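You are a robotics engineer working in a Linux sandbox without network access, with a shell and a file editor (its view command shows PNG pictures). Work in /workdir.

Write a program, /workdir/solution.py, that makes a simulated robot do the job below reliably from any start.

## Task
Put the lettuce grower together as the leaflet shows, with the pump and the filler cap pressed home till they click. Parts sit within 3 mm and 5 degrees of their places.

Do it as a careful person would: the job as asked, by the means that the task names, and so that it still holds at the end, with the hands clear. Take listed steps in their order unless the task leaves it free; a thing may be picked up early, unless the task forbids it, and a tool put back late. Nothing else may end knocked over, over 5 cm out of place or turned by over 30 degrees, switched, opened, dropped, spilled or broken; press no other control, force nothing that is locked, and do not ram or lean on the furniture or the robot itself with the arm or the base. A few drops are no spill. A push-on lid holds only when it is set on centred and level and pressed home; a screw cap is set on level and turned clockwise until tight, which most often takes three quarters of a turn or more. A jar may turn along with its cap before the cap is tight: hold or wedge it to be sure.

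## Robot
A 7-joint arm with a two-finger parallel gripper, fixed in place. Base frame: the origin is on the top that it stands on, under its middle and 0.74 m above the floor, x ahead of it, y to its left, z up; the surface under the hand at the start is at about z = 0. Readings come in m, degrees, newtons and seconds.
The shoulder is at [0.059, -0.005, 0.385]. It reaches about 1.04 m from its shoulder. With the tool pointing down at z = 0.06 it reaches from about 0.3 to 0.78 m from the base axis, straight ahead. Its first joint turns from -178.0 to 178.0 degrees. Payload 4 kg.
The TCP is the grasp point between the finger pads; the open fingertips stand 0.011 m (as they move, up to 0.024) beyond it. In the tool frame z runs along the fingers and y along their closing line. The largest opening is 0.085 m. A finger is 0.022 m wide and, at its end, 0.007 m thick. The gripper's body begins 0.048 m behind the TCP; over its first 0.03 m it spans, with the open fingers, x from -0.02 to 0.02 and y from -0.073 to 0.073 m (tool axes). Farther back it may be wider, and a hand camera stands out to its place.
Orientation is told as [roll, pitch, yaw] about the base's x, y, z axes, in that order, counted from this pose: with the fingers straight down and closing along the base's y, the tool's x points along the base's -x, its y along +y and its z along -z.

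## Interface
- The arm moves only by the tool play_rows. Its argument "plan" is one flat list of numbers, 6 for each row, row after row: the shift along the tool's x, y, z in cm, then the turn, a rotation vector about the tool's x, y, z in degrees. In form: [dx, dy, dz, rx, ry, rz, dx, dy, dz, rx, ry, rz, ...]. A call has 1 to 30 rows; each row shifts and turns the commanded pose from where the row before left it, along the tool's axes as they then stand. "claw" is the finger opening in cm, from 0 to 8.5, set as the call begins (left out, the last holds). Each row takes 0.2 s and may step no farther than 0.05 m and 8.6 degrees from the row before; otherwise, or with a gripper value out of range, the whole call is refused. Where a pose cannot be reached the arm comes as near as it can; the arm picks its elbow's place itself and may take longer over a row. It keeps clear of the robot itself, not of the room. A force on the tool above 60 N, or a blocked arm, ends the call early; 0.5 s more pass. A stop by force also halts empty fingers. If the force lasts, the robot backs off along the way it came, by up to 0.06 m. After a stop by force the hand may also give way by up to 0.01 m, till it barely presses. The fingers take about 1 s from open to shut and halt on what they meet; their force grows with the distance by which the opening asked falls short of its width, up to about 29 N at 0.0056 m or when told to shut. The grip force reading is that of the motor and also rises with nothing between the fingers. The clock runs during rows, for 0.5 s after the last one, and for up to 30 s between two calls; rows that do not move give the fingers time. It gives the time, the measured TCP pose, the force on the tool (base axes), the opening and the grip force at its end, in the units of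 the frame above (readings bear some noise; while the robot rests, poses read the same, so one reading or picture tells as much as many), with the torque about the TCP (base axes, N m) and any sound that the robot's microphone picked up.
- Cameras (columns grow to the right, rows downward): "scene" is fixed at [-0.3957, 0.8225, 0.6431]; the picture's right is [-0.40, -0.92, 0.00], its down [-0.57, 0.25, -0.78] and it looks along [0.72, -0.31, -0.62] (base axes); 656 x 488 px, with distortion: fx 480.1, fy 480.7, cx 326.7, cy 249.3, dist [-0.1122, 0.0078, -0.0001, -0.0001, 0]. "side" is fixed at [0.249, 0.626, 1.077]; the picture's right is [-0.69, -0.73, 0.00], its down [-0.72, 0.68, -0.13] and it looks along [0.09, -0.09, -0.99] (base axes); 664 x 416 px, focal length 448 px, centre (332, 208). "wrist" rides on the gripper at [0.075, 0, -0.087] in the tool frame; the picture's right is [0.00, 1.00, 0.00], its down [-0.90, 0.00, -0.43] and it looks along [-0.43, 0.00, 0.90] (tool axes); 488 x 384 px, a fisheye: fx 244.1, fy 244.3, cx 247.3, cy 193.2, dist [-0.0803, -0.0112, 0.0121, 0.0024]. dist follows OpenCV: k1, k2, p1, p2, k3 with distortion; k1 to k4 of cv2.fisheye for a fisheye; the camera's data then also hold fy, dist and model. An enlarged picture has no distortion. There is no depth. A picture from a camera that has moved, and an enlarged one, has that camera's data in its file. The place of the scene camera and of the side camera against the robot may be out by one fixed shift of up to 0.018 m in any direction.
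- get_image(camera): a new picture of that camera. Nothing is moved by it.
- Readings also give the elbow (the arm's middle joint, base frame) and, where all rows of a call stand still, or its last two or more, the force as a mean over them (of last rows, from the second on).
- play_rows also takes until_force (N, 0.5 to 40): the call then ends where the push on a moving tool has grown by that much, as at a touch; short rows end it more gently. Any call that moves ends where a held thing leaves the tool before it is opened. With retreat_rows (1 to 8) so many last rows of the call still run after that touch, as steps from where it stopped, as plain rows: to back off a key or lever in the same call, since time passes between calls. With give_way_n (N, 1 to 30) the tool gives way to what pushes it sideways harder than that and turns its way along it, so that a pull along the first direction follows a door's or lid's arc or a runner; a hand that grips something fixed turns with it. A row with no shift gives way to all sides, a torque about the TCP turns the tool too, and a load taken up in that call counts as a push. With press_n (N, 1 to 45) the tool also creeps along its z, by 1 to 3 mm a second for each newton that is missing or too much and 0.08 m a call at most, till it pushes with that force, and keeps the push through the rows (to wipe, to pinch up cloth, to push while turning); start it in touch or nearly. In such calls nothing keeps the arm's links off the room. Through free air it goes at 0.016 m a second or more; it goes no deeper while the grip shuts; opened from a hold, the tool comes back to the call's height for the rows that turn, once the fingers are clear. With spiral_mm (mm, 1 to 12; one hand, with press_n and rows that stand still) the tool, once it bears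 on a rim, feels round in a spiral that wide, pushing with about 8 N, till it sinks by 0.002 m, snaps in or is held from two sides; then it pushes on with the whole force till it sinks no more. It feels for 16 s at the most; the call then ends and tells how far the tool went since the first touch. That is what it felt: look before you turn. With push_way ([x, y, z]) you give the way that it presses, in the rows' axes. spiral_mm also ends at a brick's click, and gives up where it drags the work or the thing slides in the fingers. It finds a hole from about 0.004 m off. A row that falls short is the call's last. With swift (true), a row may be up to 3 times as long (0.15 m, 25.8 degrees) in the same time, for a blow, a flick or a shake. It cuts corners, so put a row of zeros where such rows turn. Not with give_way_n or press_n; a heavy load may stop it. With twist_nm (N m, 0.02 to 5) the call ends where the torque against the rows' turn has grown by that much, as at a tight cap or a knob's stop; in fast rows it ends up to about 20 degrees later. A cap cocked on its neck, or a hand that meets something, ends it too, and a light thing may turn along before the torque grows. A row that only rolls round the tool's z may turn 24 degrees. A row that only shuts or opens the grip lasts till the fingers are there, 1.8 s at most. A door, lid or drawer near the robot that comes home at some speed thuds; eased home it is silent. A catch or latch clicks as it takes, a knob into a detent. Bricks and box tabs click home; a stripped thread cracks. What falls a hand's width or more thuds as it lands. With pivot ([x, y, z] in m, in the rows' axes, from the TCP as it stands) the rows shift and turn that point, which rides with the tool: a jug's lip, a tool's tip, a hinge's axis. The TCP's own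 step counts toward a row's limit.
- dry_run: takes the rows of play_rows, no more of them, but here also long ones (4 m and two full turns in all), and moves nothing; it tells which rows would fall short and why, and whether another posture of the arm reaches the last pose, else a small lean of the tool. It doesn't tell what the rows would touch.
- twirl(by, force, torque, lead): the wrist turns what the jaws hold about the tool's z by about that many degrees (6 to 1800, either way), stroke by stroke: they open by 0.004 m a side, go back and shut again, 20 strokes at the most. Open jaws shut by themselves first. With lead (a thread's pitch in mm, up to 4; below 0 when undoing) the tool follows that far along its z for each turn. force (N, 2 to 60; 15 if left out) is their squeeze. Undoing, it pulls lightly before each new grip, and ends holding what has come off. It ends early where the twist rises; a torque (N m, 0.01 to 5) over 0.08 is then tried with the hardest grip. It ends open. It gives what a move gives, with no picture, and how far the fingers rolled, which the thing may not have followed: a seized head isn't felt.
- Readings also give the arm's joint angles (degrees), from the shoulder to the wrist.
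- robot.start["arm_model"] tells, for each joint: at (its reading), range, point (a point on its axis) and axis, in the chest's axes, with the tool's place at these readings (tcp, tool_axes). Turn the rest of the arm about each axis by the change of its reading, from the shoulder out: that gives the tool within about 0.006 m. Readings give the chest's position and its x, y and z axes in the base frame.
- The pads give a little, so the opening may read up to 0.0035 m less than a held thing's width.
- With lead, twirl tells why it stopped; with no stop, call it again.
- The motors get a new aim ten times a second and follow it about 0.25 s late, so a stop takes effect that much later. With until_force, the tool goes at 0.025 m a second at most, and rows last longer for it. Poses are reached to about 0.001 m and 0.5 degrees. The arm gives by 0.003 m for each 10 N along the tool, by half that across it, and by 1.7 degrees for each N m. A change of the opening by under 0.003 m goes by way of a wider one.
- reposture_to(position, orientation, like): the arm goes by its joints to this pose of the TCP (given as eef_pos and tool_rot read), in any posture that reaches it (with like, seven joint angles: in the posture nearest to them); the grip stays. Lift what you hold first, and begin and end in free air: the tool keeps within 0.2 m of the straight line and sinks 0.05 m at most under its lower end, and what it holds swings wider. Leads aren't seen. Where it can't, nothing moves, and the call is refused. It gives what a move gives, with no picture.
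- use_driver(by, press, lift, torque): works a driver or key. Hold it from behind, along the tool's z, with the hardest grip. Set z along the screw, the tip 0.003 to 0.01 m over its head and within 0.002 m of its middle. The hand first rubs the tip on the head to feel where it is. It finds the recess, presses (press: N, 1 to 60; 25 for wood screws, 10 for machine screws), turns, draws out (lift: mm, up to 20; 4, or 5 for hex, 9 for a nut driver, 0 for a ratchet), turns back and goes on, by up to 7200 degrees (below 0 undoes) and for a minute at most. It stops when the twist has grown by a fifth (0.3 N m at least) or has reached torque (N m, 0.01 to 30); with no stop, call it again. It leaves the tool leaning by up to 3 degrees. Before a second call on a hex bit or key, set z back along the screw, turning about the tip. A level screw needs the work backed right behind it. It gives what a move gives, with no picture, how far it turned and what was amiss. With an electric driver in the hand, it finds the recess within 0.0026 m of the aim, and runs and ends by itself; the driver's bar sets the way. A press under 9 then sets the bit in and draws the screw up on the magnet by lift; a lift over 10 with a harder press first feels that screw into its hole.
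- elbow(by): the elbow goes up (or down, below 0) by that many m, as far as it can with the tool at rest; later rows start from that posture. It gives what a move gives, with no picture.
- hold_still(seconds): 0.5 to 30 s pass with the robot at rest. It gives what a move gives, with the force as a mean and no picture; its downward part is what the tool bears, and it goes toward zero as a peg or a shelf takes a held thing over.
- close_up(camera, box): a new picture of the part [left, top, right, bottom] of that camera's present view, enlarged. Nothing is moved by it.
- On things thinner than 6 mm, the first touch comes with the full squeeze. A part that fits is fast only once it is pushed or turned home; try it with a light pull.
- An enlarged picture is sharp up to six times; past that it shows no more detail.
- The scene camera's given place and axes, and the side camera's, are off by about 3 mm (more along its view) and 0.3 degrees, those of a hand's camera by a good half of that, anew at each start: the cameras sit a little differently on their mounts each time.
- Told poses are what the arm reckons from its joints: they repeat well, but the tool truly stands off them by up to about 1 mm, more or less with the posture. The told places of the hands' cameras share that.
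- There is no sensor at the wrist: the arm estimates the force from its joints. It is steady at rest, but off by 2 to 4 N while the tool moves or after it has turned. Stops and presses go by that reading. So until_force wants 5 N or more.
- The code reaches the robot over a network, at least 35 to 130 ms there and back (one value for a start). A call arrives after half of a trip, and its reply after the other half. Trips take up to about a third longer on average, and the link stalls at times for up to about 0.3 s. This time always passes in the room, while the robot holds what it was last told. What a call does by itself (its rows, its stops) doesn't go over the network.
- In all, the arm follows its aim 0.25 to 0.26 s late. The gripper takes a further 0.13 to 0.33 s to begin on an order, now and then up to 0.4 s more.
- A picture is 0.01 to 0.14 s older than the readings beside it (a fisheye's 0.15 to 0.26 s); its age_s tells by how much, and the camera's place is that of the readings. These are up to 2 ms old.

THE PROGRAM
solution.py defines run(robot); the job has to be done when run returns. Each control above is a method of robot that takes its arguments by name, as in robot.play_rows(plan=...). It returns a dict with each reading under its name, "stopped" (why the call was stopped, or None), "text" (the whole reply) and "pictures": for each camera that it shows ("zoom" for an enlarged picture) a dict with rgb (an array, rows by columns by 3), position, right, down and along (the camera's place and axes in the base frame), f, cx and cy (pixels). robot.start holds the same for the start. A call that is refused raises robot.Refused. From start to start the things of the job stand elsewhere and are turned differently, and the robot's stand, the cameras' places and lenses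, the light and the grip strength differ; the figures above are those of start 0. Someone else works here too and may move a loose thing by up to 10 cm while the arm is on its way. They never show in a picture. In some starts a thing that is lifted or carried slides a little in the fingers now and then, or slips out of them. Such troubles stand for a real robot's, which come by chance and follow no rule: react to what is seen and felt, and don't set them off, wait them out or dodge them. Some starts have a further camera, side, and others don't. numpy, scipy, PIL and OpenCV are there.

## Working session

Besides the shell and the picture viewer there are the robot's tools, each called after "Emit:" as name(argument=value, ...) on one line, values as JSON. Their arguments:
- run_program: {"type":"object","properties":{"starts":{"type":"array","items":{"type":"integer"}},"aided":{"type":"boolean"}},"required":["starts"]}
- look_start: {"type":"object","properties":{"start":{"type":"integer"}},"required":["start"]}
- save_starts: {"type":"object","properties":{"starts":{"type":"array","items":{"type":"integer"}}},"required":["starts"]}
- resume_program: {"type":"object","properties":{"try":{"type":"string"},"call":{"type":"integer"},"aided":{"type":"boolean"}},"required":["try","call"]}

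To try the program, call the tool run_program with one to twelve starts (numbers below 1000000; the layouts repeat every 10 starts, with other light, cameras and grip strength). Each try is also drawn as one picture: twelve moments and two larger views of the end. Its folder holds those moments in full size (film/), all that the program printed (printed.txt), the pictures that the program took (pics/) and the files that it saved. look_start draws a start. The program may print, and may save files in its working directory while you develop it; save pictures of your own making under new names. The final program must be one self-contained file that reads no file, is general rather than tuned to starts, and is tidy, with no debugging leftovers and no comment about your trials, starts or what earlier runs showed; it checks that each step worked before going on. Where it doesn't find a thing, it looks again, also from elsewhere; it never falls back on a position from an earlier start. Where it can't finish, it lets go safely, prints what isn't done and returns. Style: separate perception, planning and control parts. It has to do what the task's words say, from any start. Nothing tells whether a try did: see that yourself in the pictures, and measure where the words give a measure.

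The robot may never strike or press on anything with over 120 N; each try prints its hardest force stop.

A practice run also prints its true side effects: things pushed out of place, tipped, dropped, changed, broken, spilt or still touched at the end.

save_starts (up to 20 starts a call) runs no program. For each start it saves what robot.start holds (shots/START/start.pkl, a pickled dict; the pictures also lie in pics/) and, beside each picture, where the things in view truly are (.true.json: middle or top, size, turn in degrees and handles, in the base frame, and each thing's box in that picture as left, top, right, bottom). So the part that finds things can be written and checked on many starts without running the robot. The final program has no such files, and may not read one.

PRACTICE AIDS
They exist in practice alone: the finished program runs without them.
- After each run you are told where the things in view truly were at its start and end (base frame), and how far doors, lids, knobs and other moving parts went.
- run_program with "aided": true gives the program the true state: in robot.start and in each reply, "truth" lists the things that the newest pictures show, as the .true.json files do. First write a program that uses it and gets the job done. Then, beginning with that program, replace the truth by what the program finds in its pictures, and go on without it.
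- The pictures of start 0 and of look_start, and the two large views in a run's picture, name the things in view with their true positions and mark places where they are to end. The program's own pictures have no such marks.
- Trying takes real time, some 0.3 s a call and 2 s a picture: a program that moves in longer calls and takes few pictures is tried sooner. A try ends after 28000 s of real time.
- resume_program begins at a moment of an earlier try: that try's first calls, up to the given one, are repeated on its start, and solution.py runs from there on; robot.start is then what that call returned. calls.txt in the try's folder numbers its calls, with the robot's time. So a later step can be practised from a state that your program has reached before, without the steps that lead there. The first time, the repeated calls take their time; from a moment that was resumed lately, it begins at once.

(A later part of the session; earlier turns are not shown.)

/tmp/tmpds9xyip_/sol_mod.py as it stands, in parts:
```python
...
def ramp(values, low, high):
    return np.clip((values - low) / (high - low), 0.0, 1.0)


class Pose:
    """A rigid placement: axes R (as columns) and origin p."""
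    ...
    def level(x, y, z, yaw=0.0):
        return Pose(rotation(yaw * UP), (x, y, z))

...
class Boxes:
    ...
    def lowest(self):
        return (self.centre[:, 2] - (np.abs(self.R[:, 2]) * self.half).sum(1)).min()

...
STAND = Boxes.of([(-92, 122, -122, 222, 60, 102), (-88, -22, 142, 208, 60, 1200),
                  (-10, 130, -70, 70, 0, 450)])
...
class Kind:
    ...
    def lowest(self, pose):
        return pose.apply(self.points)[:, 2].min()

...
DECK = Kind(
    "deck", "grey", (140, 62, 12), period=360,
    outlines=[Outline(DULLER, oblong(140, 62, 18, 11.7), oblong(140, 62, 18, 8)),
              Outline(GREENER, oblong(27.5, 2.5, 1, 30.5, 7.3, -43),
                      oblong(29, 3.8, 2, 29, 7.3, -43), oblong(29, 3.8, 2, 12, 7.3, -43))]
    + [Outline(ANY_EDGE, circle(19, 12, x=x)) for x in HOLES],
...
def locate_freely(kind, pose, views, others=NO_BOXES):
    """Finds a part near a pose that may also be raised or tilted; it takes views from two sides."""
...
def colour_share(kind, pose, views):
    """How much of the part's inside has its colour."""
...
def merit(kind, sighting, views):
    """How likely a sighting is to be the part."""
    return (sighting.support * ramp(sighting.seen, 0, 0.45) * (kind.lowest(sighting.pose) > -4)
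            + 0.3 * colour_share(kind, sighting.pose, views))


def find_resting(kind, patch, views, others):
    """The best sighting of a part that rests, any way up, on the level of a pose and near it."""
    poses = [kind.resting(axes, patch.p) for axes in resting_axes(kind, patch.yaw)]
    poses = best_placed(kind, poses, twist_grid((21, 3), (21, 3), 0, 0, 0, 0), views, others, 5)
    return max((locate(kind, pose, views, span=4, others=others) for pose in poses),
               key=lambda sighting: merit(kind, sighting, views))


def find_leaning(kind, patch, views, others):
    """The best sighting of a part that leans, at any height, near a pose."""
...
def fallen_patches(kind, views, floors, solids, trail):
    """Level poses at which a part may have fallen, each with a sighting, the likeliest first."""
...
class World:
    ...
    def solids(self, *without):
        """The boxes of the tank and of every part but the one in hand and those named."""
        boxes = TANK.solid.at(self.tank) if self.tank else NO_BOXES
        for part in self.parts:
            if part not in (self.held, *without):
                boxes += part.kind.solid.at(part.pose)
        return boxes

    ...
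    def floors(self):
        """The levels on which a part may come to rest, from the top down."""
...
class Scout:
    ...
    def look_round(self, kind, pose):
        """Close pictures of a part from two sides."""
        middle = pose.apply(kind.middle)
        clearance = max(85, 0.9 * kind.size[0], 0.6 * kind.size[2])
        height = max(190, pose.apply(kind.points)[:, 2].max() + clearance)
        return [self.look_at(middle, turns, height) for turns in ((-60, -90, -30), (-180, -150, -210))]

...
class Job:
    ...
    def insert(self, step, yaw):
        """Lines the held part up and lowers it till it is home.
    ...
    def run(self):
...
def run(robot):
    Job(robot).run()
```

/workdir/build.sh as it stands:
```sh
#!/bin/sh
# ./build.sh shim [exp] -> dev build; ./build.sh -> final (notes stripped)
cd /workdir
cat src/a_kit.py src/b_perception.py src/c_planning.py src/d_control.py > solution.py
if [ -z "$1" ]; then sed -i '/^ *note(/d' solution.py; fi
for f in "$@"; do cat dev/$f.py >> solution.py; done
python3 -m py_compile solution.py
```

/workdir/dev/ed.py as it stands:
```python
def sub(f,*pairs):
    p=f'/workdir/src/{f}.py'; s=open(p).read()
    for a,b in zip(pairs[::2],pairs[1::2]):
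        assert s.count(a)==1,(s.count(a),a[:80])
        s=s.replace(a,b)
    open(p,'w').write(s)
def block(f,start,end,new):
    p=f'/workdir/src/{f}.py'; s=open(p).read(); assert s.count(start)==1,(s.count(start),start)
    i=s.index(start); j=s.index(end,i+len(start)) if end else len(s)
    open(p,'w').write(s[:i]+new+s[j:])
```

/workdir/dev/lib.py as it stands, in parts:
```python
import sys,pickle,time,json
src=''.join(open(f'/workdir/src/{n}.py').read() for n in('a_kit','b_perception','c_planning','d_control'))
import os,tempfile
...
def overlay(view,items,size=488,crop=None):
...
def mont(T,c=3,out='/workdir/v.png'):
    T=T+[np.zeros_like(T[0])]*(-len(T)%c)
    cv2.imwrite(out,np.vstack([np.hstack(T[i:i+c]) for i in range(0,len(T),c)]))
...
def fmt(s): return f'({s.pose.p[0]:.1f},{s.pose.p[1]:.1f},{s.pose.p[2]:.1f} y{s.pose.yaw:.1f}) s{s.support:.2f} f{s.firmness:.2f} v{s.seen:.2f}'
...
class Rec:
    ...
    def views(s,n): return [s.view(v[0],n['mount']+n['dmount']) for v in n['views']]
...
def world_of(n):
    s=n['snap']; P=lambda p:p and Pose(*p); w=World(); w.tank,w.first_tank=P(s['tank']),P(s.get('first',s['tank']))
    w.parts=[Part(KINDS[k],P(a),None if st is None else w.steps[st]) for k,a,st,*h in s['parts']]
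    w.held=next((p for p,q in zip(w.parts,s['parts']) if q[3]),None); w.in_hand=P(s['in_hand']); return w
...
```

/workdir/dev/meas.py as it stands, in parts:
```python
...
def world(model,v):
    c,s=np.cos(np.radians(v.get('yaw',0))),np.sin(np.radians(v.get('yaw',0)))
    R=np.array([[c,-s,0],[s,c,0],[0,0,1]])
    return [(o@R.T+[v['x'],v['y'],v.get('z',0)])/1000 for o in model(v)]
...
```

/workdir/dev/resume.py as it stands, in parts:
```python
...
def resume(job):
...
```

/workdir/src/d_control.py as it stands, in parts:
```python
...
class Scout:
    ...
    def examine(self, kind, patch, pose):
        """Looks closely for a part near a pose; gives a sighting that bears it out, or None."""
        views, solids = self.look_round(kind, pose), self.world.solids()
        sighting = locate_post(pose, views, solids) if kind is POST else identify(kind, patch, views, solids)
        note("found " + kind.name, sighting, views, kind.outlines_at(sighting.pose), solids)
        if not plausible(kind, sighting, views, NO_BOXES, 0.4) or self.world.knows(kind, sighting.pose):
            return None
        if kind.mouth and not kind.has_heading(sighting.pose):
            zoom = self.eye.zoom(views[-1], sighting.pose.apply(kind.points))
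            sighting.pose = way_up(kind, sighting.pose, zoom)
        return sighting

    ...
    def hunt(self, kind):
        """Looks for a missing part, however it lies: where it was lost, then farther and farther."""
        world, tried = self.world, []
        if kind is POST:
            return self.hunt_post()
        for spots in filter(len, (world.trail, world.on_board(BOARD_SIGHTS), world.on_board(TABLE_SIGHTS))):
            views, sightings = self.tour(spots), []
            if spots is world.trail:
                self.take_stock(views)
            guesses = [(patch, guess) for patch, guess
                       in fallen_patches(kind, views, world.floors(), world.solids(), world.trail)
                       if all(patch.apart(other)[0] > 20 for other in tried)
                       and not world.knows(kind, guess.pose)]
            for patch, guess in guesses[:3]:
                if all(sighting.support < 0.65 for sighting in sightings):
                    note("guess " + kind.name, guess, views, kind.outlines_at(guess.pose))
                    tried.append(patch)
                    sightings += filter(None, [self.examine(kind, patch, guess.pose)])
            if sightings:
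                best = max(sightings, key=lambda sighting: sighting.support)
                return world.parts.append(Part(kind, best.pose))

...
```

View /workdir/runs/061_start37135/film.png

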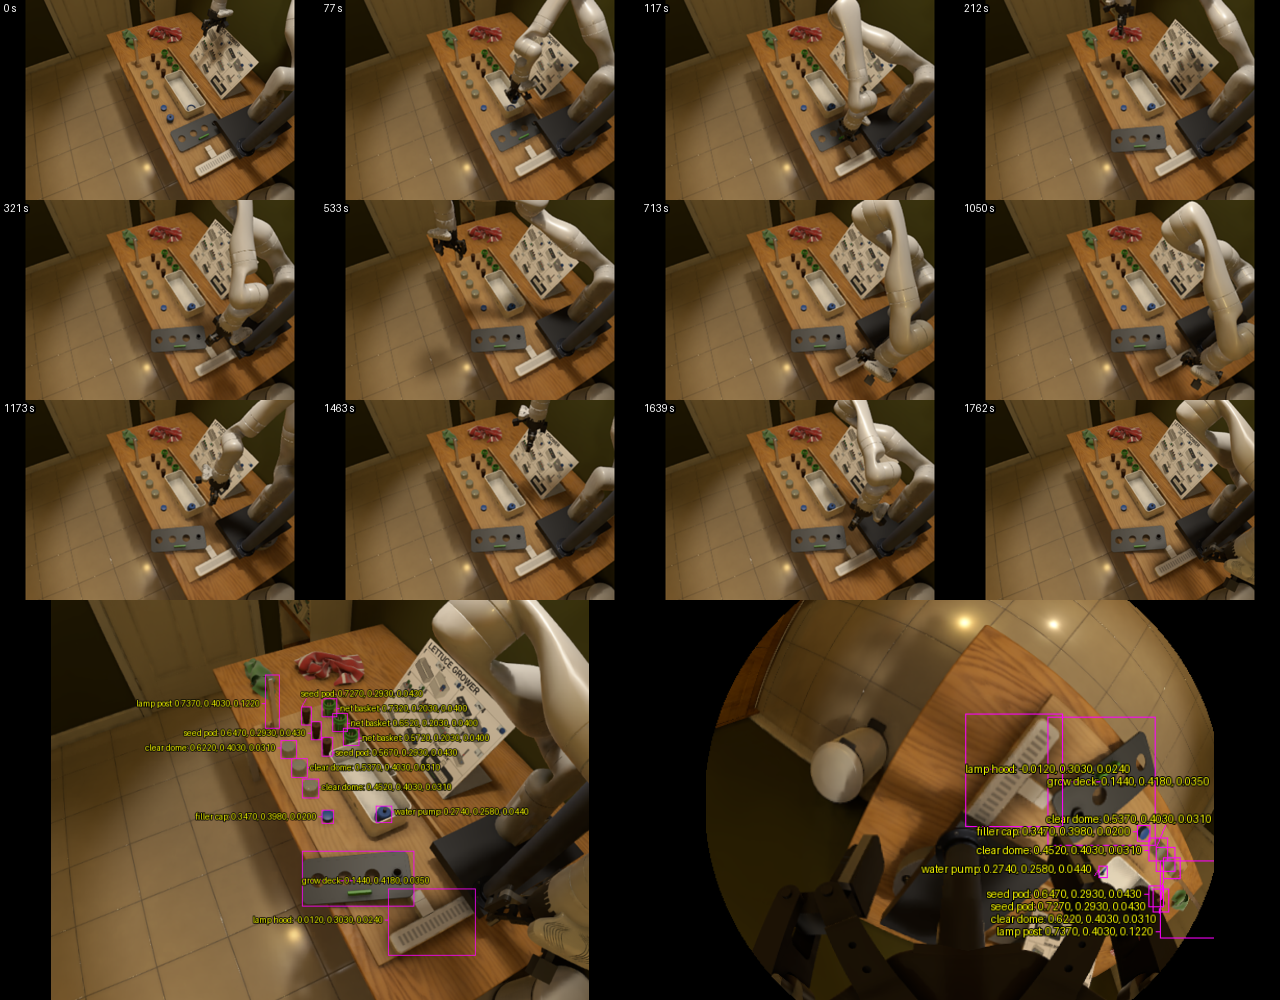

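```bash
cd /workdir; cat src/b_perception.py
```

```text
# =============================================================================
# Perception
# =============================================================================

class View:
    """One picture of the wrist camera, with the state of the hand when it was taken."""

    def __init__(self, picture, tool, width, mount):
        self.picture, self.tool, self.width, self.mount = picture, tool, width, mount
        axes = np.stack([picture["right"], picture["down"], picture["along"]], 1)
        self.told = Pose(axes, 1000 * np.asarray(picture["position"]))
        self.focal = picture["f"]
        self.fisheye = picture.get("model") == "fisheye"
        self.rgb = cv2.GaussianBlur(np.asarray(picture["rgb"], np.float32), (0, 0), 0.8)
        self.log = np.log(self.rgb + 25)
        self.blockers = finger_boxes(width).at(tool)
        self.colours = {}

    @property
    def mount_frame(self):
        return Pose(self.tool.R, self.told.p)

    @property
    def camera(self):
        return self.told.nudged(self.mount_frame, self.mount)

    def project(self, points):
        x, y, z = np.moveaxis(self.camera.inverse().apply(points), -1, 0)
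        if self.fisheye:
            radius = np.hypot(x, y) + 1e-9
            angle = np.minimum(np.arctan2(radius, z), 1.4)
            scale = angle * np.polyval([*self.picture["dist"][3::-1], 1], angle ** 2) / radius
        else:
            scale = 1 / np.maximum(z, 1.0)
        return np.stack([self.picture["cx"] - 0.5 + self.focal * x * scale,
                         self.picture["cy"] - 0.5
                         + self.picture.get("fy", self.focal) * y * scale], -1)

    def frames(self, points):
        """Which of the points fall within the picture."""
        pixels = self.project(points)
        size = np.array(self.rgb.shape[1::-1])
        inside = ((pixels > 3) & (pixels < size - 4)).all(-1)
        if self.fisheye:
            inside &= np.linalg.norm(pixels - size / 2, axis=-1) < 0.48 * size.max()
        return inside

    def sees(self, points, others=NO_BOXES):
        seen = self.frames(points)
        seen[seen] = ~(self.blockers + others).hide(self.camera.p, points[seen])
        return seen

    def match(self, colour, points):
        """How well the picture matches a colour at a two-dimensional array of points."""
        if colour not in self.colours:
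            self.colours[colour] = colour_map(self, colour)
        return self.sample(self.colours[colour], points)

    def sample(self, image, points):
        """The image's values at a two-dimensional array of points in space."""
        return read_pixels(image, self.project(points))


def read_pixels(image, pixels):
    pixels = pixels.astype(np.float32)
    return cv2.remap(image, pixels[..., 0], pixels[..., 1], cv2.INTER_LINEAR,
                     borderMode=cv2.BORDER_REPLICATE)


@dataclass(eq=False)
class Sighting:
    """A fitted pose and how well the pictures bear it out."""
    pose: Pose
    support: float = 0.0        # share of the visible outline that lies on an edge
    firmness: float = 0.0       # the same share, for the motion that the edges show least
    seen: float = 0.0           # share of the outline that is in view
    mount: np.ndarray = field(default_factory=lambda: np.zeros(6))

    @property
    def weight(self):
        return (self.support + self.firmness / 2) * ramp(self.seen, -0.1, 0.7)

    def good(self, support=0.6):
        return self.support >= support and self.firmness >= support / 2 and self.seen >= 0.15


def silhouette(outline, pose, view, others):
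    """Visible points on an outline's silhouette, their outward normals and their share."""
    eye = view.camera.p
    points = pose.apply(outline.points)
    if outline.breadth * view.focal < 3 * np.linalg.norm(points[0] - eye):
        return points[:0], points[:0], 0
    sight = unit(points - eye)
    axis = unit(sight.mean(0))
    across = unit(np.cross(axis, view.told.R[:, 0]))
    plane = np.stack([across, np.cross(axis, across)], 1)

    def flatten(things):
        rays = unit(things - eye)
        return rays @ plane / np.maximum(rays @ axis, 0.05)[:, None]

    hull = cv2.convexHull(flatten(points).astype(np.float32), returnPoints=False)[:, 0]
    loop = np.append(hull, hull[0])
    chords = np.linalg.norm(np.diff(sight[loop], axis=0), axis=1)
    arc = np.append(0, np.cumsum(chords + 1e-9))
    count = int(np.clip(arc[-1] * view.focal / 4, 8, 160))
    stations = (np.arange(count) + 0.5) * arc[-1] / count
    side = np.searchsorted(arc, stations) - 1
    start, end = points[loop[side]], points[loop[side + 1]]
    spots = start + (end - start) * ((stations - arc[side]) / np.diff(arc)[side])[:, None]
    normals = unit(np.cross(end - start, spots - eye))
    normals *= -np.sign(normals @ axis)[:, None]
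    margin = 2.5 * np.linalg.norm(spots - eye, axis=1, keepdims=True) / min(view.focal, 300)
    seen = view.sees(spots + margin * normals, others) & view.sees(spots - margin * normals, others)
    for piece in outline.merges_with:
        sides = ConvexHull(flatten(pose.apply(piece.points))).equations
        seen &= (flatten(spots + normals) @ sides[:, :2].T + sides[:, 2] > 0).any(1)
    return spots[seen], normals[seen], count


def edge_strength(change, cue):
    """How strongly a change of colour, taken from outside to inside, answers a cue."""
    if cue is not ANY_EDGE:
        return change @ np.array(cue, np.float32)
    shade = change.mean(-1, keepdims=True)
    return np.sqrt(shade[..., 0] ** 2 + 3 * ((change - shade) ** 2).sum(-1))


def find_edges(view, spots, normals, cue, reach):
    """Looks along the normals for edges.

    Gives their offsets in pixels (nan where there is none) and the rate at which
    each spot's image moves along its normal as the spot moves in space.
    """
    pixels = view.project(spots)
    rates = np.stack([view.project(spots + 0.1 * step) - pixels for step in np.eye(3)], 2) * 10
    along = unit((rates @ np.cross(normals, spots - view.camera.p)[..., None])[..., 0])
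    outward = np.stack([along[:, 1], -along[:, 0]], 1)
    gradient = (outward[:, None] @ rates)[:, 0]
    sign = np.sign((gradient * normals).sum(1))[:, None]
    outward, gradient = outward * sign, gradient * sign
    span = max(2.5, reach * np.median(np.linalg.norm(gradient, axis=1)))
    steps = np.arange(-np.ceil(span) - 1.5, np.ceil(span) + 1.6, 0.5)
    lines = pixels[:, None] + steps[:, None] * outward[:, None]
    profile = sum(read_pixels(view.rgb, lines + shift * along[:, None])
                  for shift in (-1.5, 0, 1.5)) / 3
    profile /= profile.mean(1, keepdims=True) + 25
    strength = edge_strength(profile[:, :-4] - profile[:, 4:], cue)
    steps = steps[2:-2]
    before, peak, after = strength[:, :-2], strength[:, 1:-1], strength[:, 2:]
    merit = np.where((peak >= before) & (peak > after) & (peak > 0.045), peak, 0)
    merit = merit * np.exp(-0.5 * (steps[1:-1] / span) ** 2)
    best = (np.arange(len(spots)), merit.argmax(1))
    curve = np.minimum((before - 2 * peak + after)[best], -1e-6)
    offsets = steps[1:-1][best[1]] + 0.25 * (before - after)[best] / curve
    return np.where(merit[best] > 0, offsets, np.nan), gradient


def twist_rates(gradient, spots, frame):
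    """The image motion of the spots for each of a frame's three shifts and three turns."""
    return np.hstack([gradient @ frame.R,
                      np.radians(np.cross(spots - frame.p, gradient) @ frame.R)])


ON_A_LEVEL = (10, 10, 0, 0, 0, 10)
MOUNT_PLAY = (2.5, 2.5, 2.5, 0.01, 0.01, 0.1)


def fit(outlines, pose, views, play=ON_A_LEVEL, frame=None, others=NO_BOXES,
        reaches=(4, 2.5, 1.5, 1.5), mount_play=(0,) * 6):
    """Moves a pose till its outlines lie on the pictures' edges.

    play tells how far it is expected to shift and turn in the frame, and
    mount_play how far the camera may sit off its told place on the hand.
    """
    frame = frame or pose
    spread = np.array([*play, *mount_play], float)
    free = spread > 0
    stiffness = np.diag(1 / spread[free] ** 2)
    change, fitted = np.zeros(12), pose
    for reach in reaches:
        offsets, rates, slack, total = [], [], [], 0
        for view, outline in itertools.product(views, outlines):
            spots, normals, count = silhouette(outline, fitted, view, others)
            total += count
            if len(spots) < 3:
                continue
            offset, gradient = find_edges(view, spots, normals, outline.cue, reach)
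            rate = np.hstack([twist_rates(gradient, spots, frame),
                              -twist_rates(gradient, spots, view.mount_frame)])
            offsets.append(offset - rate[:, 6:] @ change[6:])
            rates.append(rate[:, free])
            slack.append(np.maximum(1.0, 0.55 * np.linalg.norm(gradient, axis=1)))
        if not offsets:
            return Sighting(pose)
        offsets, rates, slack = np.concatenate(offsets), np.vstack(rates), np.concatenate(slack)
        found, offsets = np.isfinite(offsets), np.nan_to_num(offsets)
        step = np.zeros(free.sum())
        for _ in range(5):
            miss = (offsets - rates @ step) / slack
            weight = found / (1 + (miss / (0.6 * reach)) ** 2) ** 2 / slack ** 2
            step = np.linalg.solve(rates.T @ (rates * weight[:, None]) + stiffness,
                                   rates.T @ (weight * offsets) - stiffness @ change[free])
        change[free] += step
        fitted = pose.nudged(frame, change[:6])
    on_edge = found & (np.abs(offsets - rates @ step) < slack)
    rates = rates / slack[:, None]
    shown = rates[on_edge].T @ rates[on_edge]
    firmness = np.linalg.eigvals(np.linalg.solve(rates.T @ rates + stiffness, shown + stiffness))
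    return Sighting(fitted, on_edge.mean(), firmness.real.min(), len(offsets) / total, change[6:])


def twist_grid(*axes):
    """Every combination of six ranges, each given as (limit, step) or as 0."""
    ranges = [np.arange(-(a[0] // a[1]), a[0] // a[1] + 1) * a[1] if a else [0.0] for a in axes]
    return np.array(list(itertools.product(*ranges)), float)


def sweep(outlines, pose, views, twists, frame=None, others=NO_BOXES, depth=2.0):
    """The contrast across the outlines, from 0 to 1, for each candidate twist of a pose."""
    frame = frame or pose
    turns = frame.R @ rotation(twists[:, 3:])
    origins = frame.apply(twists[:, :3])[:, None]
    score, count = np.zeros(len(twists)), 1
    for view, outline in itertools.product(views, outlines):
        spots, normals, _ = silhouette(outline, pose, view, others)
        if len(spots) < 3:
            continue
        spots, normals = spots[::2], normals[::2]
        inner, outer = (
            view.sample(view.log, frame.inverse().apply(spots + way * normals)
                        @ turns.transpose(0, 2, 1) + origins) for way in (-depth, depth))
        score += np.tanh(edge_strength(inner - outer, outline.cue) / 0.25).sum(1)
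        count += len(spots)
    return score / count


def level_frame(kind, pose):
    return Pose.level(*pose.apply(kind.middle), pose.yaw)


def locate(kind, pose, views, span=10, turn=8, others=NO_BOXES):
    """Finds a part that has been shifted on its level by a few mm and degrees from a pose."""
    outlines, frame, turns = kind.outlines_at(pose), level_frame(kind, pose), kind.has_heading(pose)
    twists = twist_grid((span, 2), (span, 2), 0, 0, 0, turns and (turn, 1.5))
    best = twists[sweep(outlines[:5], pose, views, twists, frame, others).argmax()]
    return fit(outlines, pose.nudged(frame, best), views, (10, 10, 0, 0, 0, 10 * turns),
               frame.moved(frame.R @ best[:3]), others)


def locate_tank(pose, views):
    """Finds the tank near a pose or turned round, which only its socket and pump seat tell apart."""
    sightings = [locate(TANK, pose @ Pose.level(0, 0, 0, flip), views) for flip in (0, 180)]
    return max(sightings, key=lambda sighting: fit(TANK.outlines[2:], sighting.pose, views,
                                                   play=(2, 2, 0, 0, 0, 1)).support)


def locate_freely(kind, pose, views, others=NO_BOXES):
    """Finds a part near a pose that may also be raised or tilted; it takes views from two sides."""
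    outlines, spins = kind.outlines_at(pose), bool(kind.period)
    for step in (4.0, 2.0):
        shift, turn = (3 * step, step), (2 * step * 60 / max(20, kind.size[0], kind.size[2] / 2), 0)
        turn = (turn[0], turn[0] / 2)
        for twists in (twist_grid(shift, shift, shift, 0, 0, 0),
                       twist_grid(0, 0, (step, step), turn, turn, spins and turn)):
            frame = pose @ Pose(p=kind.middle)
            score = sweep(outlines[:5], pose, views, twists, frame, others, depth=step * 0.75)
            pose = pose.nudged(frame, twists[(score - 0.001 * np.abs(twists).sum(1)).argmax()])
    return fit(outlines, pose, views, (5, 5, 5, 5, 5, 5 * spins), pose @ Pose(p=kind.middle), others)


def locate_in_seat(kind, seat, views, others):
    """Finds a part that is within a few mm and degrees of its seat."""
    return fit(kind.outlines, seat, views, (3, 3, 3, 2, 2, 2 * bool(kind.period)), others=others)


def is_seated(kind, seat, pose):
    """Whether a fitted pose is at the seat, as nearly as the camera can tell."""
    top = kind.size[2] * UP
    shift = pose.apply(top) - seat.apply(top)
    tilt = np.degrees(np.arccos(min(1.0, pose.R[:, 2] @ seat.R[:, 2])))
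    return np.hypot(*shift[:2]) < 4.5 and abs(shift[2]) < 3.3 and tilt < (3 if kind.period else 5)


def locate_in_hand(kind, pose, views, wide):
    """Finds a held part, which may have slid or turned between the pads."""
    pads = views[0].tool @ Pose(p=(0, 0, fingertip(views[0].width) - 8))
    if wide:
        far = 30 if kind.period else 12
        twists = twist_grid((far, 2), 0, (far, 2), 0, (10, 2.5), 0)
        score = sweep(kind.outlines[:5], pose, views, twists, pads, depth=1.5)
        pose = pose.nudged(pads, twists[(score - 0.003 * np.linalg.norm(twists, axis=1)).argmax()])
    return fit(kind.outlines, pose, views, play=(3, 1, 3, 0.5, 3, 0.5), frame=pads)


def colour_map(view, colour):
    """How well each pixel matches the colour of a kind of part, from 0 to 1."""
    red, green, blue = np.moveaxis(np.log(view.rgb + 4), -1, 0)
    u, v, light = green - red, blue - red, (red + green) / 2
    wood = (np.abs(u + 0.27) < 0.15) & (v < -0.5) & (light > 3.5)
    light = light - (np.median(light[wood]) if wood.any() else 4.8)
    plain = ramp(v, -0.58, -0.42) * ramp(u, 0.18, 0.08) * ramp(v, 0.2, 0.08)
    if colour == "blue":
        return ramp(v, -0.05, 0.2) * ramp(u - v, 0.1, -0.05)
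    if colour == "green":
        return ramp(u, 0.0, 0.2) * ramp(u - v, 0.3, 0.6)
    if colour == "brown":
        return ramp(light, -0.3, -0.7) * ramp(u, -0.12, -0.25)
    if colour == "grey":
        return plain * ramp(light, 0.3, -0.1)
    return plain * ramp(light, -0.9, -0.4)


@dataclass
class Area:
    """A rectangle of the table to search in."""
    frame: Pose
    half_x: float
    half_y: float

    def covers(self, point):
        return (np.abs(self.frame.inverse().apply(point)[:2]) < (self.half_x, self.half_y)).all()


class Map:
    """A grid of cells over an area, on a level plane."""

    def __init__(self, area, z, cell):
        self.cell = cell
        x, y = np.meshgrid(*[np.arange(-half, half + cell / 2, cell)
                             for half in (area.half_x, area.half_y)])
        self.points = area.frame.at_height(z).apply(np.stack([x, y, 0 * x], -1))

    def seen_in(self, view, others=NO_BOXES):
        """Which cells a picture shows, and not from too flat an angle."""
        seen = unit(view.camera.p - self.points)[..., 2] > 0.5
        seen[seen] = view.sees(self.points[seen], others)
        return seen

    def peaks(self, score, spacing, count, least):
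        size = 2 * int(spacing / self.cell) + 1
        tops = (score >= cv2.dilate(score, np.ones((size, size), np.uint8))) & (score > least)
        cells = np.argwhere(tops)
        return [tuple(cell) for cell in cells[np.argsort(-score[tops])[:count]]]


def patch_kernel(half, cell, yaw):
    """A pattern that answers to a colour within a disc or an oblong, but not around it."""
    reach = int((np.linalg.norm(half) + 25) / cell)
    x, y = np.meshgrid(*[np.arange(-reach, reach + 1) * cell] * 2)
    if half[0] != half[1]:
        c, s = np.cos(np.radians(yaw)), np.sin(np.radians(yaw))
        outside = np.maximum(np.abs(c * x + s * y) - half[0], np.abs(c * y - s * x) - half[1])
    else:
        outside = np.hypot(x, y) - half[0]
    body, border = outside < 0, (outside > 5) & (outside < 20)
    return (body / body.sum() - border / border.sum()).astype(np.float32)


def colour_patches(kind, views, area, z, others):
    """Level poses on a plane at which a patch has a part's colour and footprint."""
    plane, half = Map(area, z, cell=4), kind.size[:2]
    seen = [plane.seen_in(view, others) for view in views]
    match = sum(view.match(kind.colour, plane.points) * mask
                for view, mask in zip(views, seen)) / np.maximum(sum(seen), 1)
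    yaws = np.arange(0, 180, 6) if kind.period else [0]
    scores = np.stack([cv2.filter2D(match.astype(np.float32), -1, patch_kernel(half, 4, yaw))
                       for yaw in yaws])
    turns = area.frame.yaw + np.array(yaws)[scores.argmax(0)]
    return [Pose.level(*plane.points[cell], turns[cell])
            for cell in plane.peaks(scores.max(0), half[1], 3 * KIT[kind] + 3, least=0.15)]


def coloured_candidates(kind, views, area, foot, others):
    """Rough poses at which a part may stand, by its colour."""
    z = foot + kind.size[2] * (1 if kind.period or kind is DOME else 0.6)
    return [patch.at_height(foot) @ Pose.level(0, 0, 0, flip)
            for patch in colour_patches(kind, views, area, z, others)
            for flip in ((0, 180) if kind.period else (0,))]


def bar_score(views, feet, axes, others):
    """How well the pictures show two edges a post's width apart along each axis from a foot."""
    points = feet[:, None] + np.linspace(0.1, 0.95, 8)[:, None] * POST.size[2] * axes[:, None]
    total, count = 0, 4
    for view in views:
        sideways = unit(np.cross(points - view.camera.p, axes[:, None]))
        edges = [edge_strength(view.sample(view.log, points + (offset - 3) * sideways)
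                               - view.sample(view.log, points + (offset + 3) * sideways), ANY_EDGE)
                 for offset in (-10.5, 10.5)]
        seen = view.sees(points, others)
        total, count = total + (np.tanh(np.minimum(*edges) / 0.15) * seen).sum(1), count + seen.sum(1)
    return total / count


def upright_bar_candidates(kind, views, area, foot, others):
    """Rough poses at which the post may stand."""
    plane = Map(area, foot, cell=4)
    score = np.concatenate([bar_score(views, feet, UP[None], others)
                            for feet in np.array_split(plane.points.reshape(-1, 3), 12)])
    score = score.reshape(plane.points.shape[:2]).astype(np.float32)
    poses = [Pose.level(*plane.points[cell], yaw)
             for cell in plane.peaks(score, 20, 8, least=0.25) for yaw in (0, 45, 90, 135)]
    # Its sides hardly tell how far off it is, so the best poses are also slid till its top fits.
    return poses + [locate(kind, pose, views, span=44, turn=0, others=others).pose for pose in poses[:8]]


def shifted(image, step):
    return cv2.warpAffine(image, np.hstack([np.eye(2), step[:, None]]), image.shape[1::-1])


def bar_lines(view, area, others):
    """Level poses on the board along whose x axes a picture shows a bar, or a bar in front of them."""
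    plane = Map(area, BOARD_TOP, cell=3)
    picture = cv2.GaussianBlur(view.sample(view.log, plane.points), (0, 0), 0.7)
    slopes = np.stack([cv2.Sobel(picture, -1, *order, scale=0.25) for order in ((1, 0), (0, 1))], -1)
    bare = cv2.erode(plane.seen_in(view, others).astype(np.float32), np.ones((5, 5)))
    yaws, scores = np.arange(0, 180, 4), []
    for yaw in yaws:
        along, across = rotation(yaw * UP)[:2, :2].T.astype(np.float32)
        edges = bare * np.tanh((edge_strength(slopes @ across, ANY_EDGE)
                                - 2 * edge_strength(slopes @ along, ANY_EDGE)).clip(0) / 0.06)
        for step in (1, 3, 9):
            edges = (shifted(edges, -step * along) + edges + shifted(edges, step * along)) / 3
        scores.append(np.max([np.minimum(shifted(edges, half * across), shifted(edges, -half * across))
                              for half in (3, 4, 5, 6)], axis=0))
    turns = area.frame.yaw + yaws[np.argmax(scores, 0)]
    return [Pose.level(*plane.points[cell], turns[cell])
            for cell in plane.peaks(np.max(scores, 0), 60, 4, least=0.3)]


def slanting_bar_candidates(views, area, others):
    """Rough poses at which the post may lie or lean, the likeliest first."""
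    slides, angles = (grid.reshape(-1, 1) for grid in np.meshgrid(
        np.arange(-200, 201, 10), np.radians(np.arange(0, 180.1, 2.5))))
    found = []
    for view in views:
        for line in bar_lines(view, area, others):
            way, sight = line.R[:, 0], view.camera.p - line.p
            rise = unit(sight - sight @ way * way)
            feet = line.p + slides * way + 7 * rise / rise[2]
            axes = np.cos(angles) * way + np.sin(angles) * rise
            score = bar_score(views, feet, axes, others)
            axis, foot = axes[score.argmax()], feet[score.argmax()]
            found.append((score.max(), Pose(tipped(bearing(axis), np.degrees(np.arccos(axis[2]))), foot)))
    return [pose for _, pose in sorted(found, key=lambda entry: -entry[0])]


def colour_share(kind, pose, views):
    """How much of the part's inside has its colour."""
    if kind.colour == "metal":
        return 1.0
    inside = pose.apply(kind.swatch)
    shares = [view.match(kind.colour, inside[None])[0][view.sees(inside)]
              for view in views]
    shares = np.concatenate(shares)
    return shares.mean() if len(shares) else 0.0


def is_hidden(kind, pose, view, others):
    """Whether other things stand between the camera and much of a part."""
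    return others.hide(view.camera.p, pose.apply(kind.points)).mean() > 0.4


def plausible(kind, sighting, views, solids, support):
    """Whether a sighting shows well, has the part's colour and is not inside something else."""
    return (sighting.good(support) and kind.solid.at(sighting.pose).gap(solids) > -8
            and (sighting.support > 0.75 or colour_share(kind, sighting.pose, views) > 0.3))


def search(kind, views, area, foot=BOARD_TOP, others=NO_BOXES):
    """Every sighting of a standing part of this kind in an area, best first."""
    candidates = upright_bar_candidates if kind.colour == "metal" else coloured_candidates
    sightings = [locate(kind, pose, views, turn=22 if kind is POST else 6, others=others)
                 for pose in candidates(kind, views, area, foot, others)]
    kept = []
    for sighting in sorted(sightings, key=lambda s: -s.weight * colour_share(kind, s.pose, views)):
        if all(sighting.pose.apart(k.pose)[0] > 1.5 * kind.size[1] for k in kept):
            kept.append(sighting)
    return kept


def locate_post(pose, views, others):
    """Finds the post near a pose; where it does not stand, any of its sides may be up."""
    if pose.tilt < 1:
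        return locate(POST, pose, views, others=others)
    spins = [rotation(spin * UP) for spin in (0, 90)]
    best = max((locate_freely(POST, pose @ Pose(spin), views, others) for spin in spins),
               key=lambda sighting: sighting.weight)
    level, middle = tipped(bearing(best.pose.R[:, 2]), 90), best.pose.apply(POST.middle)
    flat = max((locate(POST, POST.resting(level @ spin, np.append(middle[:2], BOARD_TOP)), views,
                       others=others) for spin in spins), key=lambda sighting: sighting.weight)
    return flat if abs(best.pose.tilt - 90) < 6 and flat.weight > best.weight - 0.15 else best


def find_post(views, floors, others):
    """Sightings of the post standing on a floor, lying or leaning, the best first."""
    found = [sighting for floor in floors[:-1]
             for sighting in search(POST, views, floor, floor.frame.p[2], others)[:1]]
    strip = replace(floors[-2], half_x=floors[-1].half_x)
    found += [locate_post(pose, views, others)
              for pose in slanting_bar_candidates(views, strip, others)[:6] if pose.tilt > 5]
    return sorted((sighting for sighting in found if plausible(POST, sighting, views, others, 0.4)),
                  key=lambda sighting: -sighting.weight)


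def resting_axes(kind, heading):
    """The ways in which a part may rest on a level; a long one runs along the heading."""
    if kind.period:
        return [tipped(heading + turn + flip, 0) for turn in (-3, 0, 3) for flip in (0, 180)]
    return [tipped(0, 0), tipped(0, 180), *(tipped(turn, kind.lying) for turn in range(0, 360, 15))]


def leaning_axes(kind, heading):
    """The ways in which a part may lean on something."""
    if kind.period:
        tips = [tilt * rotation(way * UP)[0] for tilt in (8, 16, 25) for way in range(0, 360, 45)]
        rolls = [(roll, 0, 0) for roll in (-55, -45, -35, 35, 45, 55)]
        return [axes @ rotation(turn) for axes in resting_axes(kind, heading)[2:4] for turn in tips + rolls]
    return [tipped(turn, tilt) for tilt in range(15, 180, 15)
            for turn in np.linspace(0, 360, int(19 * np.sin(np.radians(tilt))) + 2)[1:]]


def best_placed(kind, poses, shifts, views, others, count):
    """Those few of the poses that match the pictures best, each at its best shift."""
    scored = []
    for pose in poses:
        frame = Pose(p=pose.apply(kind.middle))
        score = sweep(kind.outlines_at(pose)[:5], pose, views, shifts, frame, others, depth=3)
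        scored.append((score.max(), pose.nudged(frame, shifts[score.argmax()])))
    return [pose for _, pose in sorted(scored, key=lambda entry: -entry[0])[:count]]


def merit(kind, sighting, views):
    """How likely a sighting is to be the part."""
    return (sighting.support * ramp(sighting.seen, 0, 0.45) * (kind.lowest(sighting.pose) > -4)
            + 0.3 * colour_share(kind, sighting.pose, views))


def find_resting(kind, patch, views, others):
    """The best sighting of a part that rests, any way up, on the level of a pose and near it."""
    poses = [kind.resting(axes, patch.p) for axes in resting_axes(kind, patch.yaw)]
    poses = best_placed(kind, poses, twist_grid((21, 3), (21, 3), 0, 0, 0, 0), views, others, 5)
    return max((locate(kind, pose, views, span=4, others=others) for pose in poses),
               key=lambda sighting: merit(kind, sighting, views))


def find_leaning(kind, patch, views, others):
    """The best sighting of a part that leans, at any height, near a pose."""
    poses = [Pose(axes, patch.p - axes @ kind.middle) for axes in leaning_axes(kind, patch.yaw)]
    shifts = twist_grid((20, 5), (20, 5), (30, 6), 0, 0, 0)
    poses = best_placed(kind, [pose.moved(30 * UP) for pose in poses], shifts, views, others, 5)
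    return max((locate_freely(kind, pose, views, others) for pose in poses),
               key=lambda sighting: merit(kind, sighting, views))


def fallen_patches(kind, views, floors, solids, trail):
    """Level poses at which a part may have fallen, each with a sighting, the likeliest first."""
    found = []
    for number, floor in enumerate(floors):
        z = floor.frame.p[2]
        for patch in colour_patches(kind, views, floor, z + min(kind.size), solids):
            if not any(higher.covers(patch.p) for higher in floors[:number]):
                sighting = find_resting(kind, patch.at_height(z), views, solids)
                distance = min((np.linalg.norm(patch.p - spot) for spot in trail), default=0)
                found.append((distance / 800 - merit(kind, sighting, views), patch.at_height(z), sighting))
    return [entry[1:] for entry in sorted(found, key=lambda entry: entry[0])]


def identify(kind, patch, views, solids):
    """How a part lies or leans near a pose on a floor, from close pictures from two sides."""
    resting = find_resting(kind, patch, views, solids)
    if resting.support > 0.8:
        return resting
    leaning = find_leaning(kind, patch, views, solids)
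    return leaning if merit(kind, leaning, views) > merit(kind, resting, views) + 0.15 else resting


def way_up(kind, pose, view):
    """Settles which way up a hollow part stands, by whether the inner edge of its mouth shows."""
    upright, inverted = sorted((pose, kind.flipped(pose)), key=lambda either: either.tilt)
    mouth = fit([kind.mouth], inverted, [view], play=(1, 1, 0, 0, 0, 0))
    note("mouth " + kind.name, mouth, [view], [kind.mouth])
    return inverted if mouth.support > 0.55 else upright
```

```bash
cd /workdir/dev; cat > t_deck.py <<'E'
from lib import *
r=Rec('061_start37135')
n=[n for n in r.notes if n['tag']=='found deck'][0]
w=world_of(n); views=r.views(n); solids=w.solids()
P=Pose(*n['pose'])
patch=Pose.level(*P.p,P.yaw)
res=find_resting(DECK,patch,views,solids); print('rest',fmt(res),merit(DECK,res,views))
le=find_leaning(DECK,patch,views,solids); print('lean',fmt(le),le.pose.tilt,merit(DECK,le,views),DECK.lowest(le.pose))
fr=locate_freely(DECK,res.pose,views,solids); print('free',fmt(fr),fr.pose.tilt,merit(DECK,fr,views),DECK.lowest(fr.pose))
T=[overlay(v,[(DECK.outlines,s.pose,solids)],560) for s in (res,le) for v in views]
mont(T,2)
E
python3 t_deck.py
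```

```text
rest (142.4,413.5,12.0 y-114.5) s0.37 f0.26 v0.98 0.6720930351767429
lean (144.0,414.6,20.2 y-113.8) s0.96 f0.89 v1.00 9.205405753927378 0.29998138546943665 -4.256916752215062
free (144.0,414.6,20.2 y-113.8) s0.96 f0.89 v1.00 9.20394942171186 0.29998138546943665 -4.258105721932555
```

View /workdir/v.png

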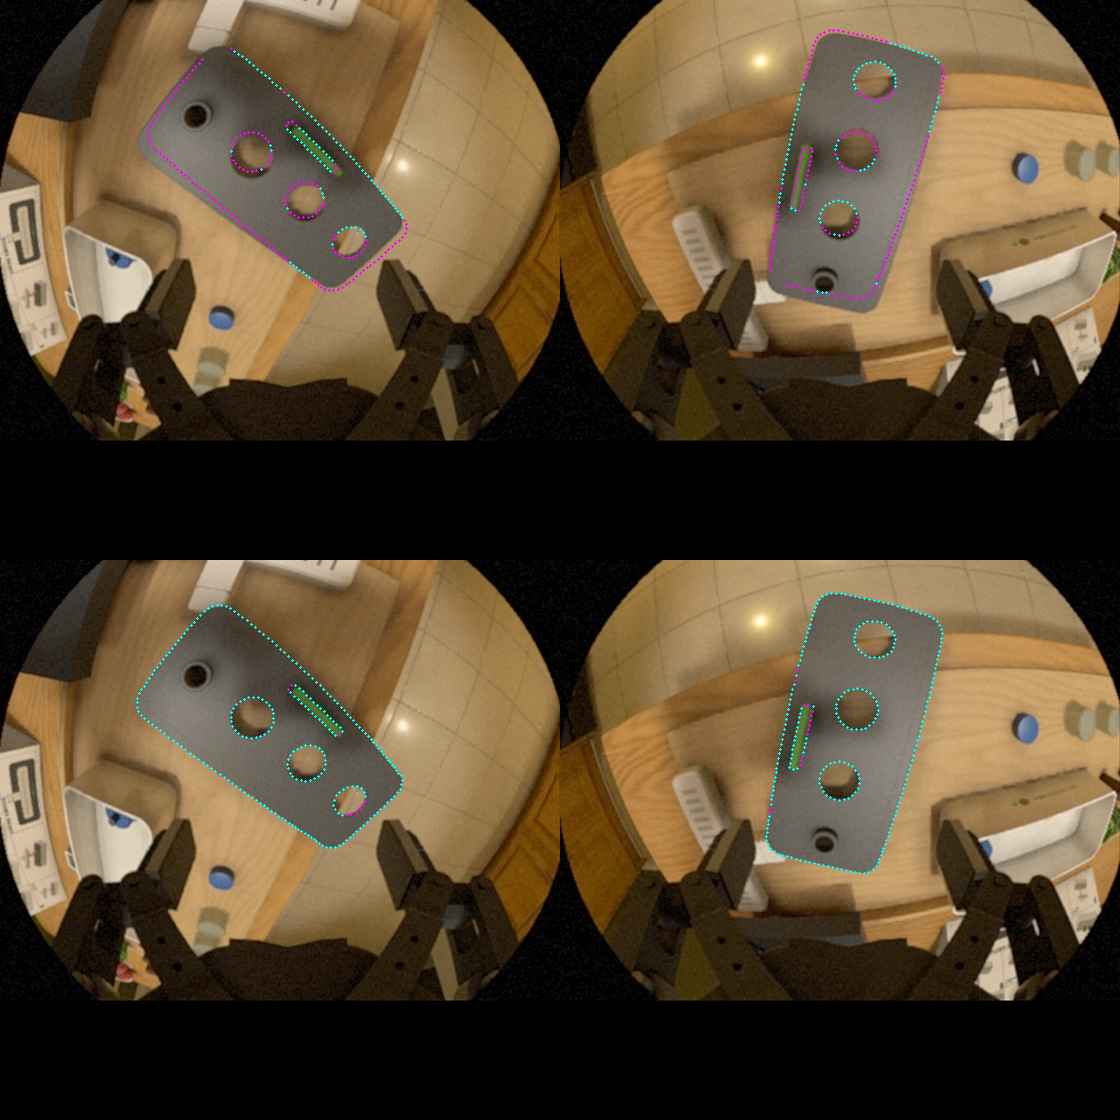

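```bash
cd /workdir; cat dev/t_ident.py; python3 - <<'E'
import sys; sys.path.insert(0,'dev')
from ed import *
sub('b_perception','''    """How likely a sighting is to be the part."""
    return (sighting.support * ramp(sighting.seen, 0, 0.45) * (kind.lowest(sighting.pose) > -4)
            + 0.3 * colour_share(kind, sighting.pose, views))
''','''    """How likely a sighting is to be the part; only a long one can hang down over the table's edge."""
    possible = kind.lowest(sighting.pose) > (-50 if kind.period else -4)
    return (sighting.support * ramp(sighting.seen, 0, 0.45) * possible
            + 0.3 * colour_share(kind, sighting.pose, views))
''')
sub('d_control','''        views, solids = self.look_round(kind, pose), self.world.solids()
''','''        views, solids = self.look_round(kind, pose), STAND + self.world.solids()
''','''            guesses = [(patch, guess) for patch, guess
                       in fallen_patches(kind, views, world.floors(), world.solids(), world.trail)
''','''            guesses = [(patch, guess) for patch, guess
                       in fallen_patches(kind, views, world.floors(), STAND + world.solids(), world.trail)
''')
E
cat dev/x3.py
```

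```text
from lib import *
import re
T=[]
for run in sys.argv[1].split(','):
    r=Rec(run)
    for n in r.notes:
        if not re.search(sys.argv[2],n['tag']) or 'pose' not in n: continue
        kind=KINDS[kind_of(n['tag'])]; V=r.views(n); w=world_of(n); P=Pose(*n['pose']); c=P.apply(kind.middle)
        part=min([p for p in w.parts if p.kind is kind],key=lambda p:np.linalg.norm(p.pose.apply(kind.middle)-c),default=None)
        if part and np.linalg.norm(part.pose.apply(kind.middle)-c)<25: w.parts.remove(part)
        t=time.time()
        if 'far' in n['tag']:
            F=fallen_patches(kind,V,w.floors(),w.solids(),[c])
            print(run,n['tag'],[(int(np.linalg.norm(p.p[:2]-c[:2])),round(merit(kind,s,V),2),int(s.pose.tilt)) for p,s in F[:6]],f'{time.time()-t:.1f}s')
        else:
            patch=Pose.level(c[0]+6,c[1]-5,12,P.yaw)
            a=find_resting(kind,patch,V,w.solids()); t1=time.time(); b=find_leaning(kind,patch,V,w.solids())
            print(run,n['tag'],'rest',fmt(a),int(a.pose.tilt),f'c{colour_share(kind,a.pose,V):.2f} {t1-t:.1f}s','| lean',fmt(b),int(b.pose.tilt),f'{time.time()-t1:.1f}s',true_err(kind.name,a.pose,n['truth']))
            for v in V: T.append(label(overlay(v,[(kind.outlines_at(a.pose),a.pose)],340,(c,45)),n['tag']))
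if T: mont(T,4)

# experiment: drop parts in mid-carry
DROPS = [DECK]
def experiment(job):
    rec = job.arm.robot; w = job.world
    rng = np.random.default_rng(int(np.asarray(rec.start['pictures']['wrist']['rgb']).sum()) + SEED)
    todo = [w.steps[rng.choice([i for i, s in enumerate(w.steps) if s.kind is k])] for k in DROPS]
    play = rec.play_rows
    def play_rows(plan, **kw):
        n = len(plan) // 6; steps = w.open_steps()
        if w.held and steps and steps[0] in todo and n > 7 and not kw:
            todo.remove(steps[0]); k = int(rng.integers(2, n - 1))
            play(plan=plan[:6 * k])
            play(plan=plan[6 * k:6 * min(n, k + 4)], claw=min(8.5, job.arm.width / 10 + 0.6))
            r = dict(play(plan=[0] * 6, claw=0)); r['stopped'] = 'the held thing left the tool'
            rec.get_image(camera='scene'); note('dropped', f'{w.held.kind.name} row {k}/{n}')
            return r
        return play(plan=plan, **kw)
    rec.play_rows = play_rows
    if LAST: w.steps[:] = w.steps[:LAST]
    job.run()
SEED = 0; LAST = 3
```

```bash
cd /workdir; ./build.sh shim; awk 'length>110' src/*.py
```

```text
(no output)
```

Emit:
run_program(starts=[37135])

```text
start 37135: the program ran to its end; ended at 582 s after 356 calls; force stops 0; side effects: none; picture: runs/062_start37135/film.png
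truly, at the start (base frame, m): grow deck middle [0.138, 0.298, 0.027], turned -90.0 degrees; net basket middle [0.572, 0.203, 0.04], turned -180.0 degrees; seed pod middle [0.567, 0.293, 0.043], turned -180.0 degrees; clear dome middle [0.452, 0.403, 0.031], turned -180.0 degrees; net basket middle [0.652, 0.203, 0.04], turned -180.0 degrees; seed pod middle [0.647, 0.293, 0.043], turned -180.0 degrees; clear dome middle [0.537, 0.403, 0.031], turned -180.0 degrees; net basket middle [0.732, 0.203, 0.04], turned -180.0 degrees; seed pod middle [0.727, 0.293, 0.043], turned -180.0 degrees; clear dome middle [0.622, 0.403, 0.031], turned -180.0 degrees; lamp post middle [0.737, 0.403, 0.122], turned -180.0 degrees; lamp hood middle [-0.012, 0.303, 0.024], turned -90.0 degrees; water pump middle [0.267, 0.398, 0.036], turned -180.0 degrees; filler cap middle [0.347, 0.398, 0.02], turned -180.0 degrees; grower leaflet middle [0.463, -0.058, 0.133], turned 177.0 degrees; grower tank middle [0.372, 0.245, 0.051], turned -180.0 degrees
truly, at the end (base frame, m): grow deck middle [0.372, 0.259, 0.097], turned 180.0 degrees; net basket middle [0.329, 0.259, 0.082], turned 180.0 degrees; seed pod middle [0.328, 0.259, 0.089], turned 180.0 degrees; clear dome middle [0.33, 0.259, 0.116], turned 179.0 degrees; net basket middle [0.4, 0.259, 0.082], turned -180.0 degrees; seed pod middle [0.399, 0.26, 0.089], turned 180.0 degrees; clear dome middle [0.4, 0.259, 0.116], turned -121.0 degrees; net basket middle [0.47, 0.259, 0.082], turned 180.0 degrees; seed pod middle [0.469, 0.258, 0.089], turned -180.0 degrees; clear dome middle [0.47, 0.259, 0.116], turned 180.0 degrees; lamp post middle [0.372, 0.185, 0.142], turned 180.0 degrees; lamp hood middle [0.373, 0.23, 0.242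], turned 180.0 degrees; water pump middle [0.274, 0.259, 0.044], turned 180.0 degrees; filler cap middle [0.267, 0.259, 0.102], turned 180.0 degrees; grower tank middle [0.372, 0.245, 0.051], turned 180.0 degrees; grower board middle [0.362, 0.303, 0.019], turned -180.0 degrees
237 Setback with the dome: the dome has left the fingers
The grower is put together.
```

```bash
cd /workdir; sed -n 56,62p runs/061_start37135/calls.txt; cat dev/x4.py; cat > dev/x6.py <<'E'

RESUMED = ['061_start37135']; RESUME_TAG = ('mishap',)
def experiment(job):
    resume(job)
    job.world.steps[:] = job.world.steps[:3]
    job.run()
E
./build.sh shim resume x6
```

```text
56 115.3 s play_rows
57 115.4 s get_image
58 116.9 s play_rows
59 121.3 s play_rows
60 121.4 s get_image
61 121.5 s get_image
62 122.3 s play_rows

# experiment: drop the post, then photograph
def inject(job, kinds, rng):
    rec = job.arm.robot; w = job.world
    todo = [rng.choice([s for s in w.open_steps() if s.kind is k]) for k in kinds]
    play = rec.play_rows
    def play_rows(plan, **kw):
        n = len(plan) // 6; steps = w.open_steps()
        if w.held and steps and steps[0] in todo and n > 7 and not kw:
            todo.remove(steps[0]); k = int(rng.integers(2, n - 1))
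            play(plan=plan[:6 * k])
            play(plan=plan[6 * k:6 * min(n, k + 3)], claw=min(8.5, job.arm.width / 10 + 0.6))
            r = dict(play(plan=[0] * 6, claw=0)); r['stopped'] = 'the held thing left the tool'
            rec.get_image(camera='scene'); note('dropped', f'{w.held.kind.name} row {k}/{n}')
            return r
        return play(plan=plan, **kw)
    rec.play_rows = play_rows

def experiment(job):
    resume(job); w = job.world
    inject(job, DROPS, np.random.default_rng())
    if PHOTO:
        def hunt(kind):
            V = job.scout.tour(w.trail) + job.scout.tour(w.on_board(BOARD_SIGHTS))
            note('guess post', Sighting(Pose()), V, POST.outlines); raise KeyboardInterrupt
        job.scout.hunt = hunt
    try: job.run()
    except KeyboardInterrupt: pass
DROPS = []; PHOTO = False
```

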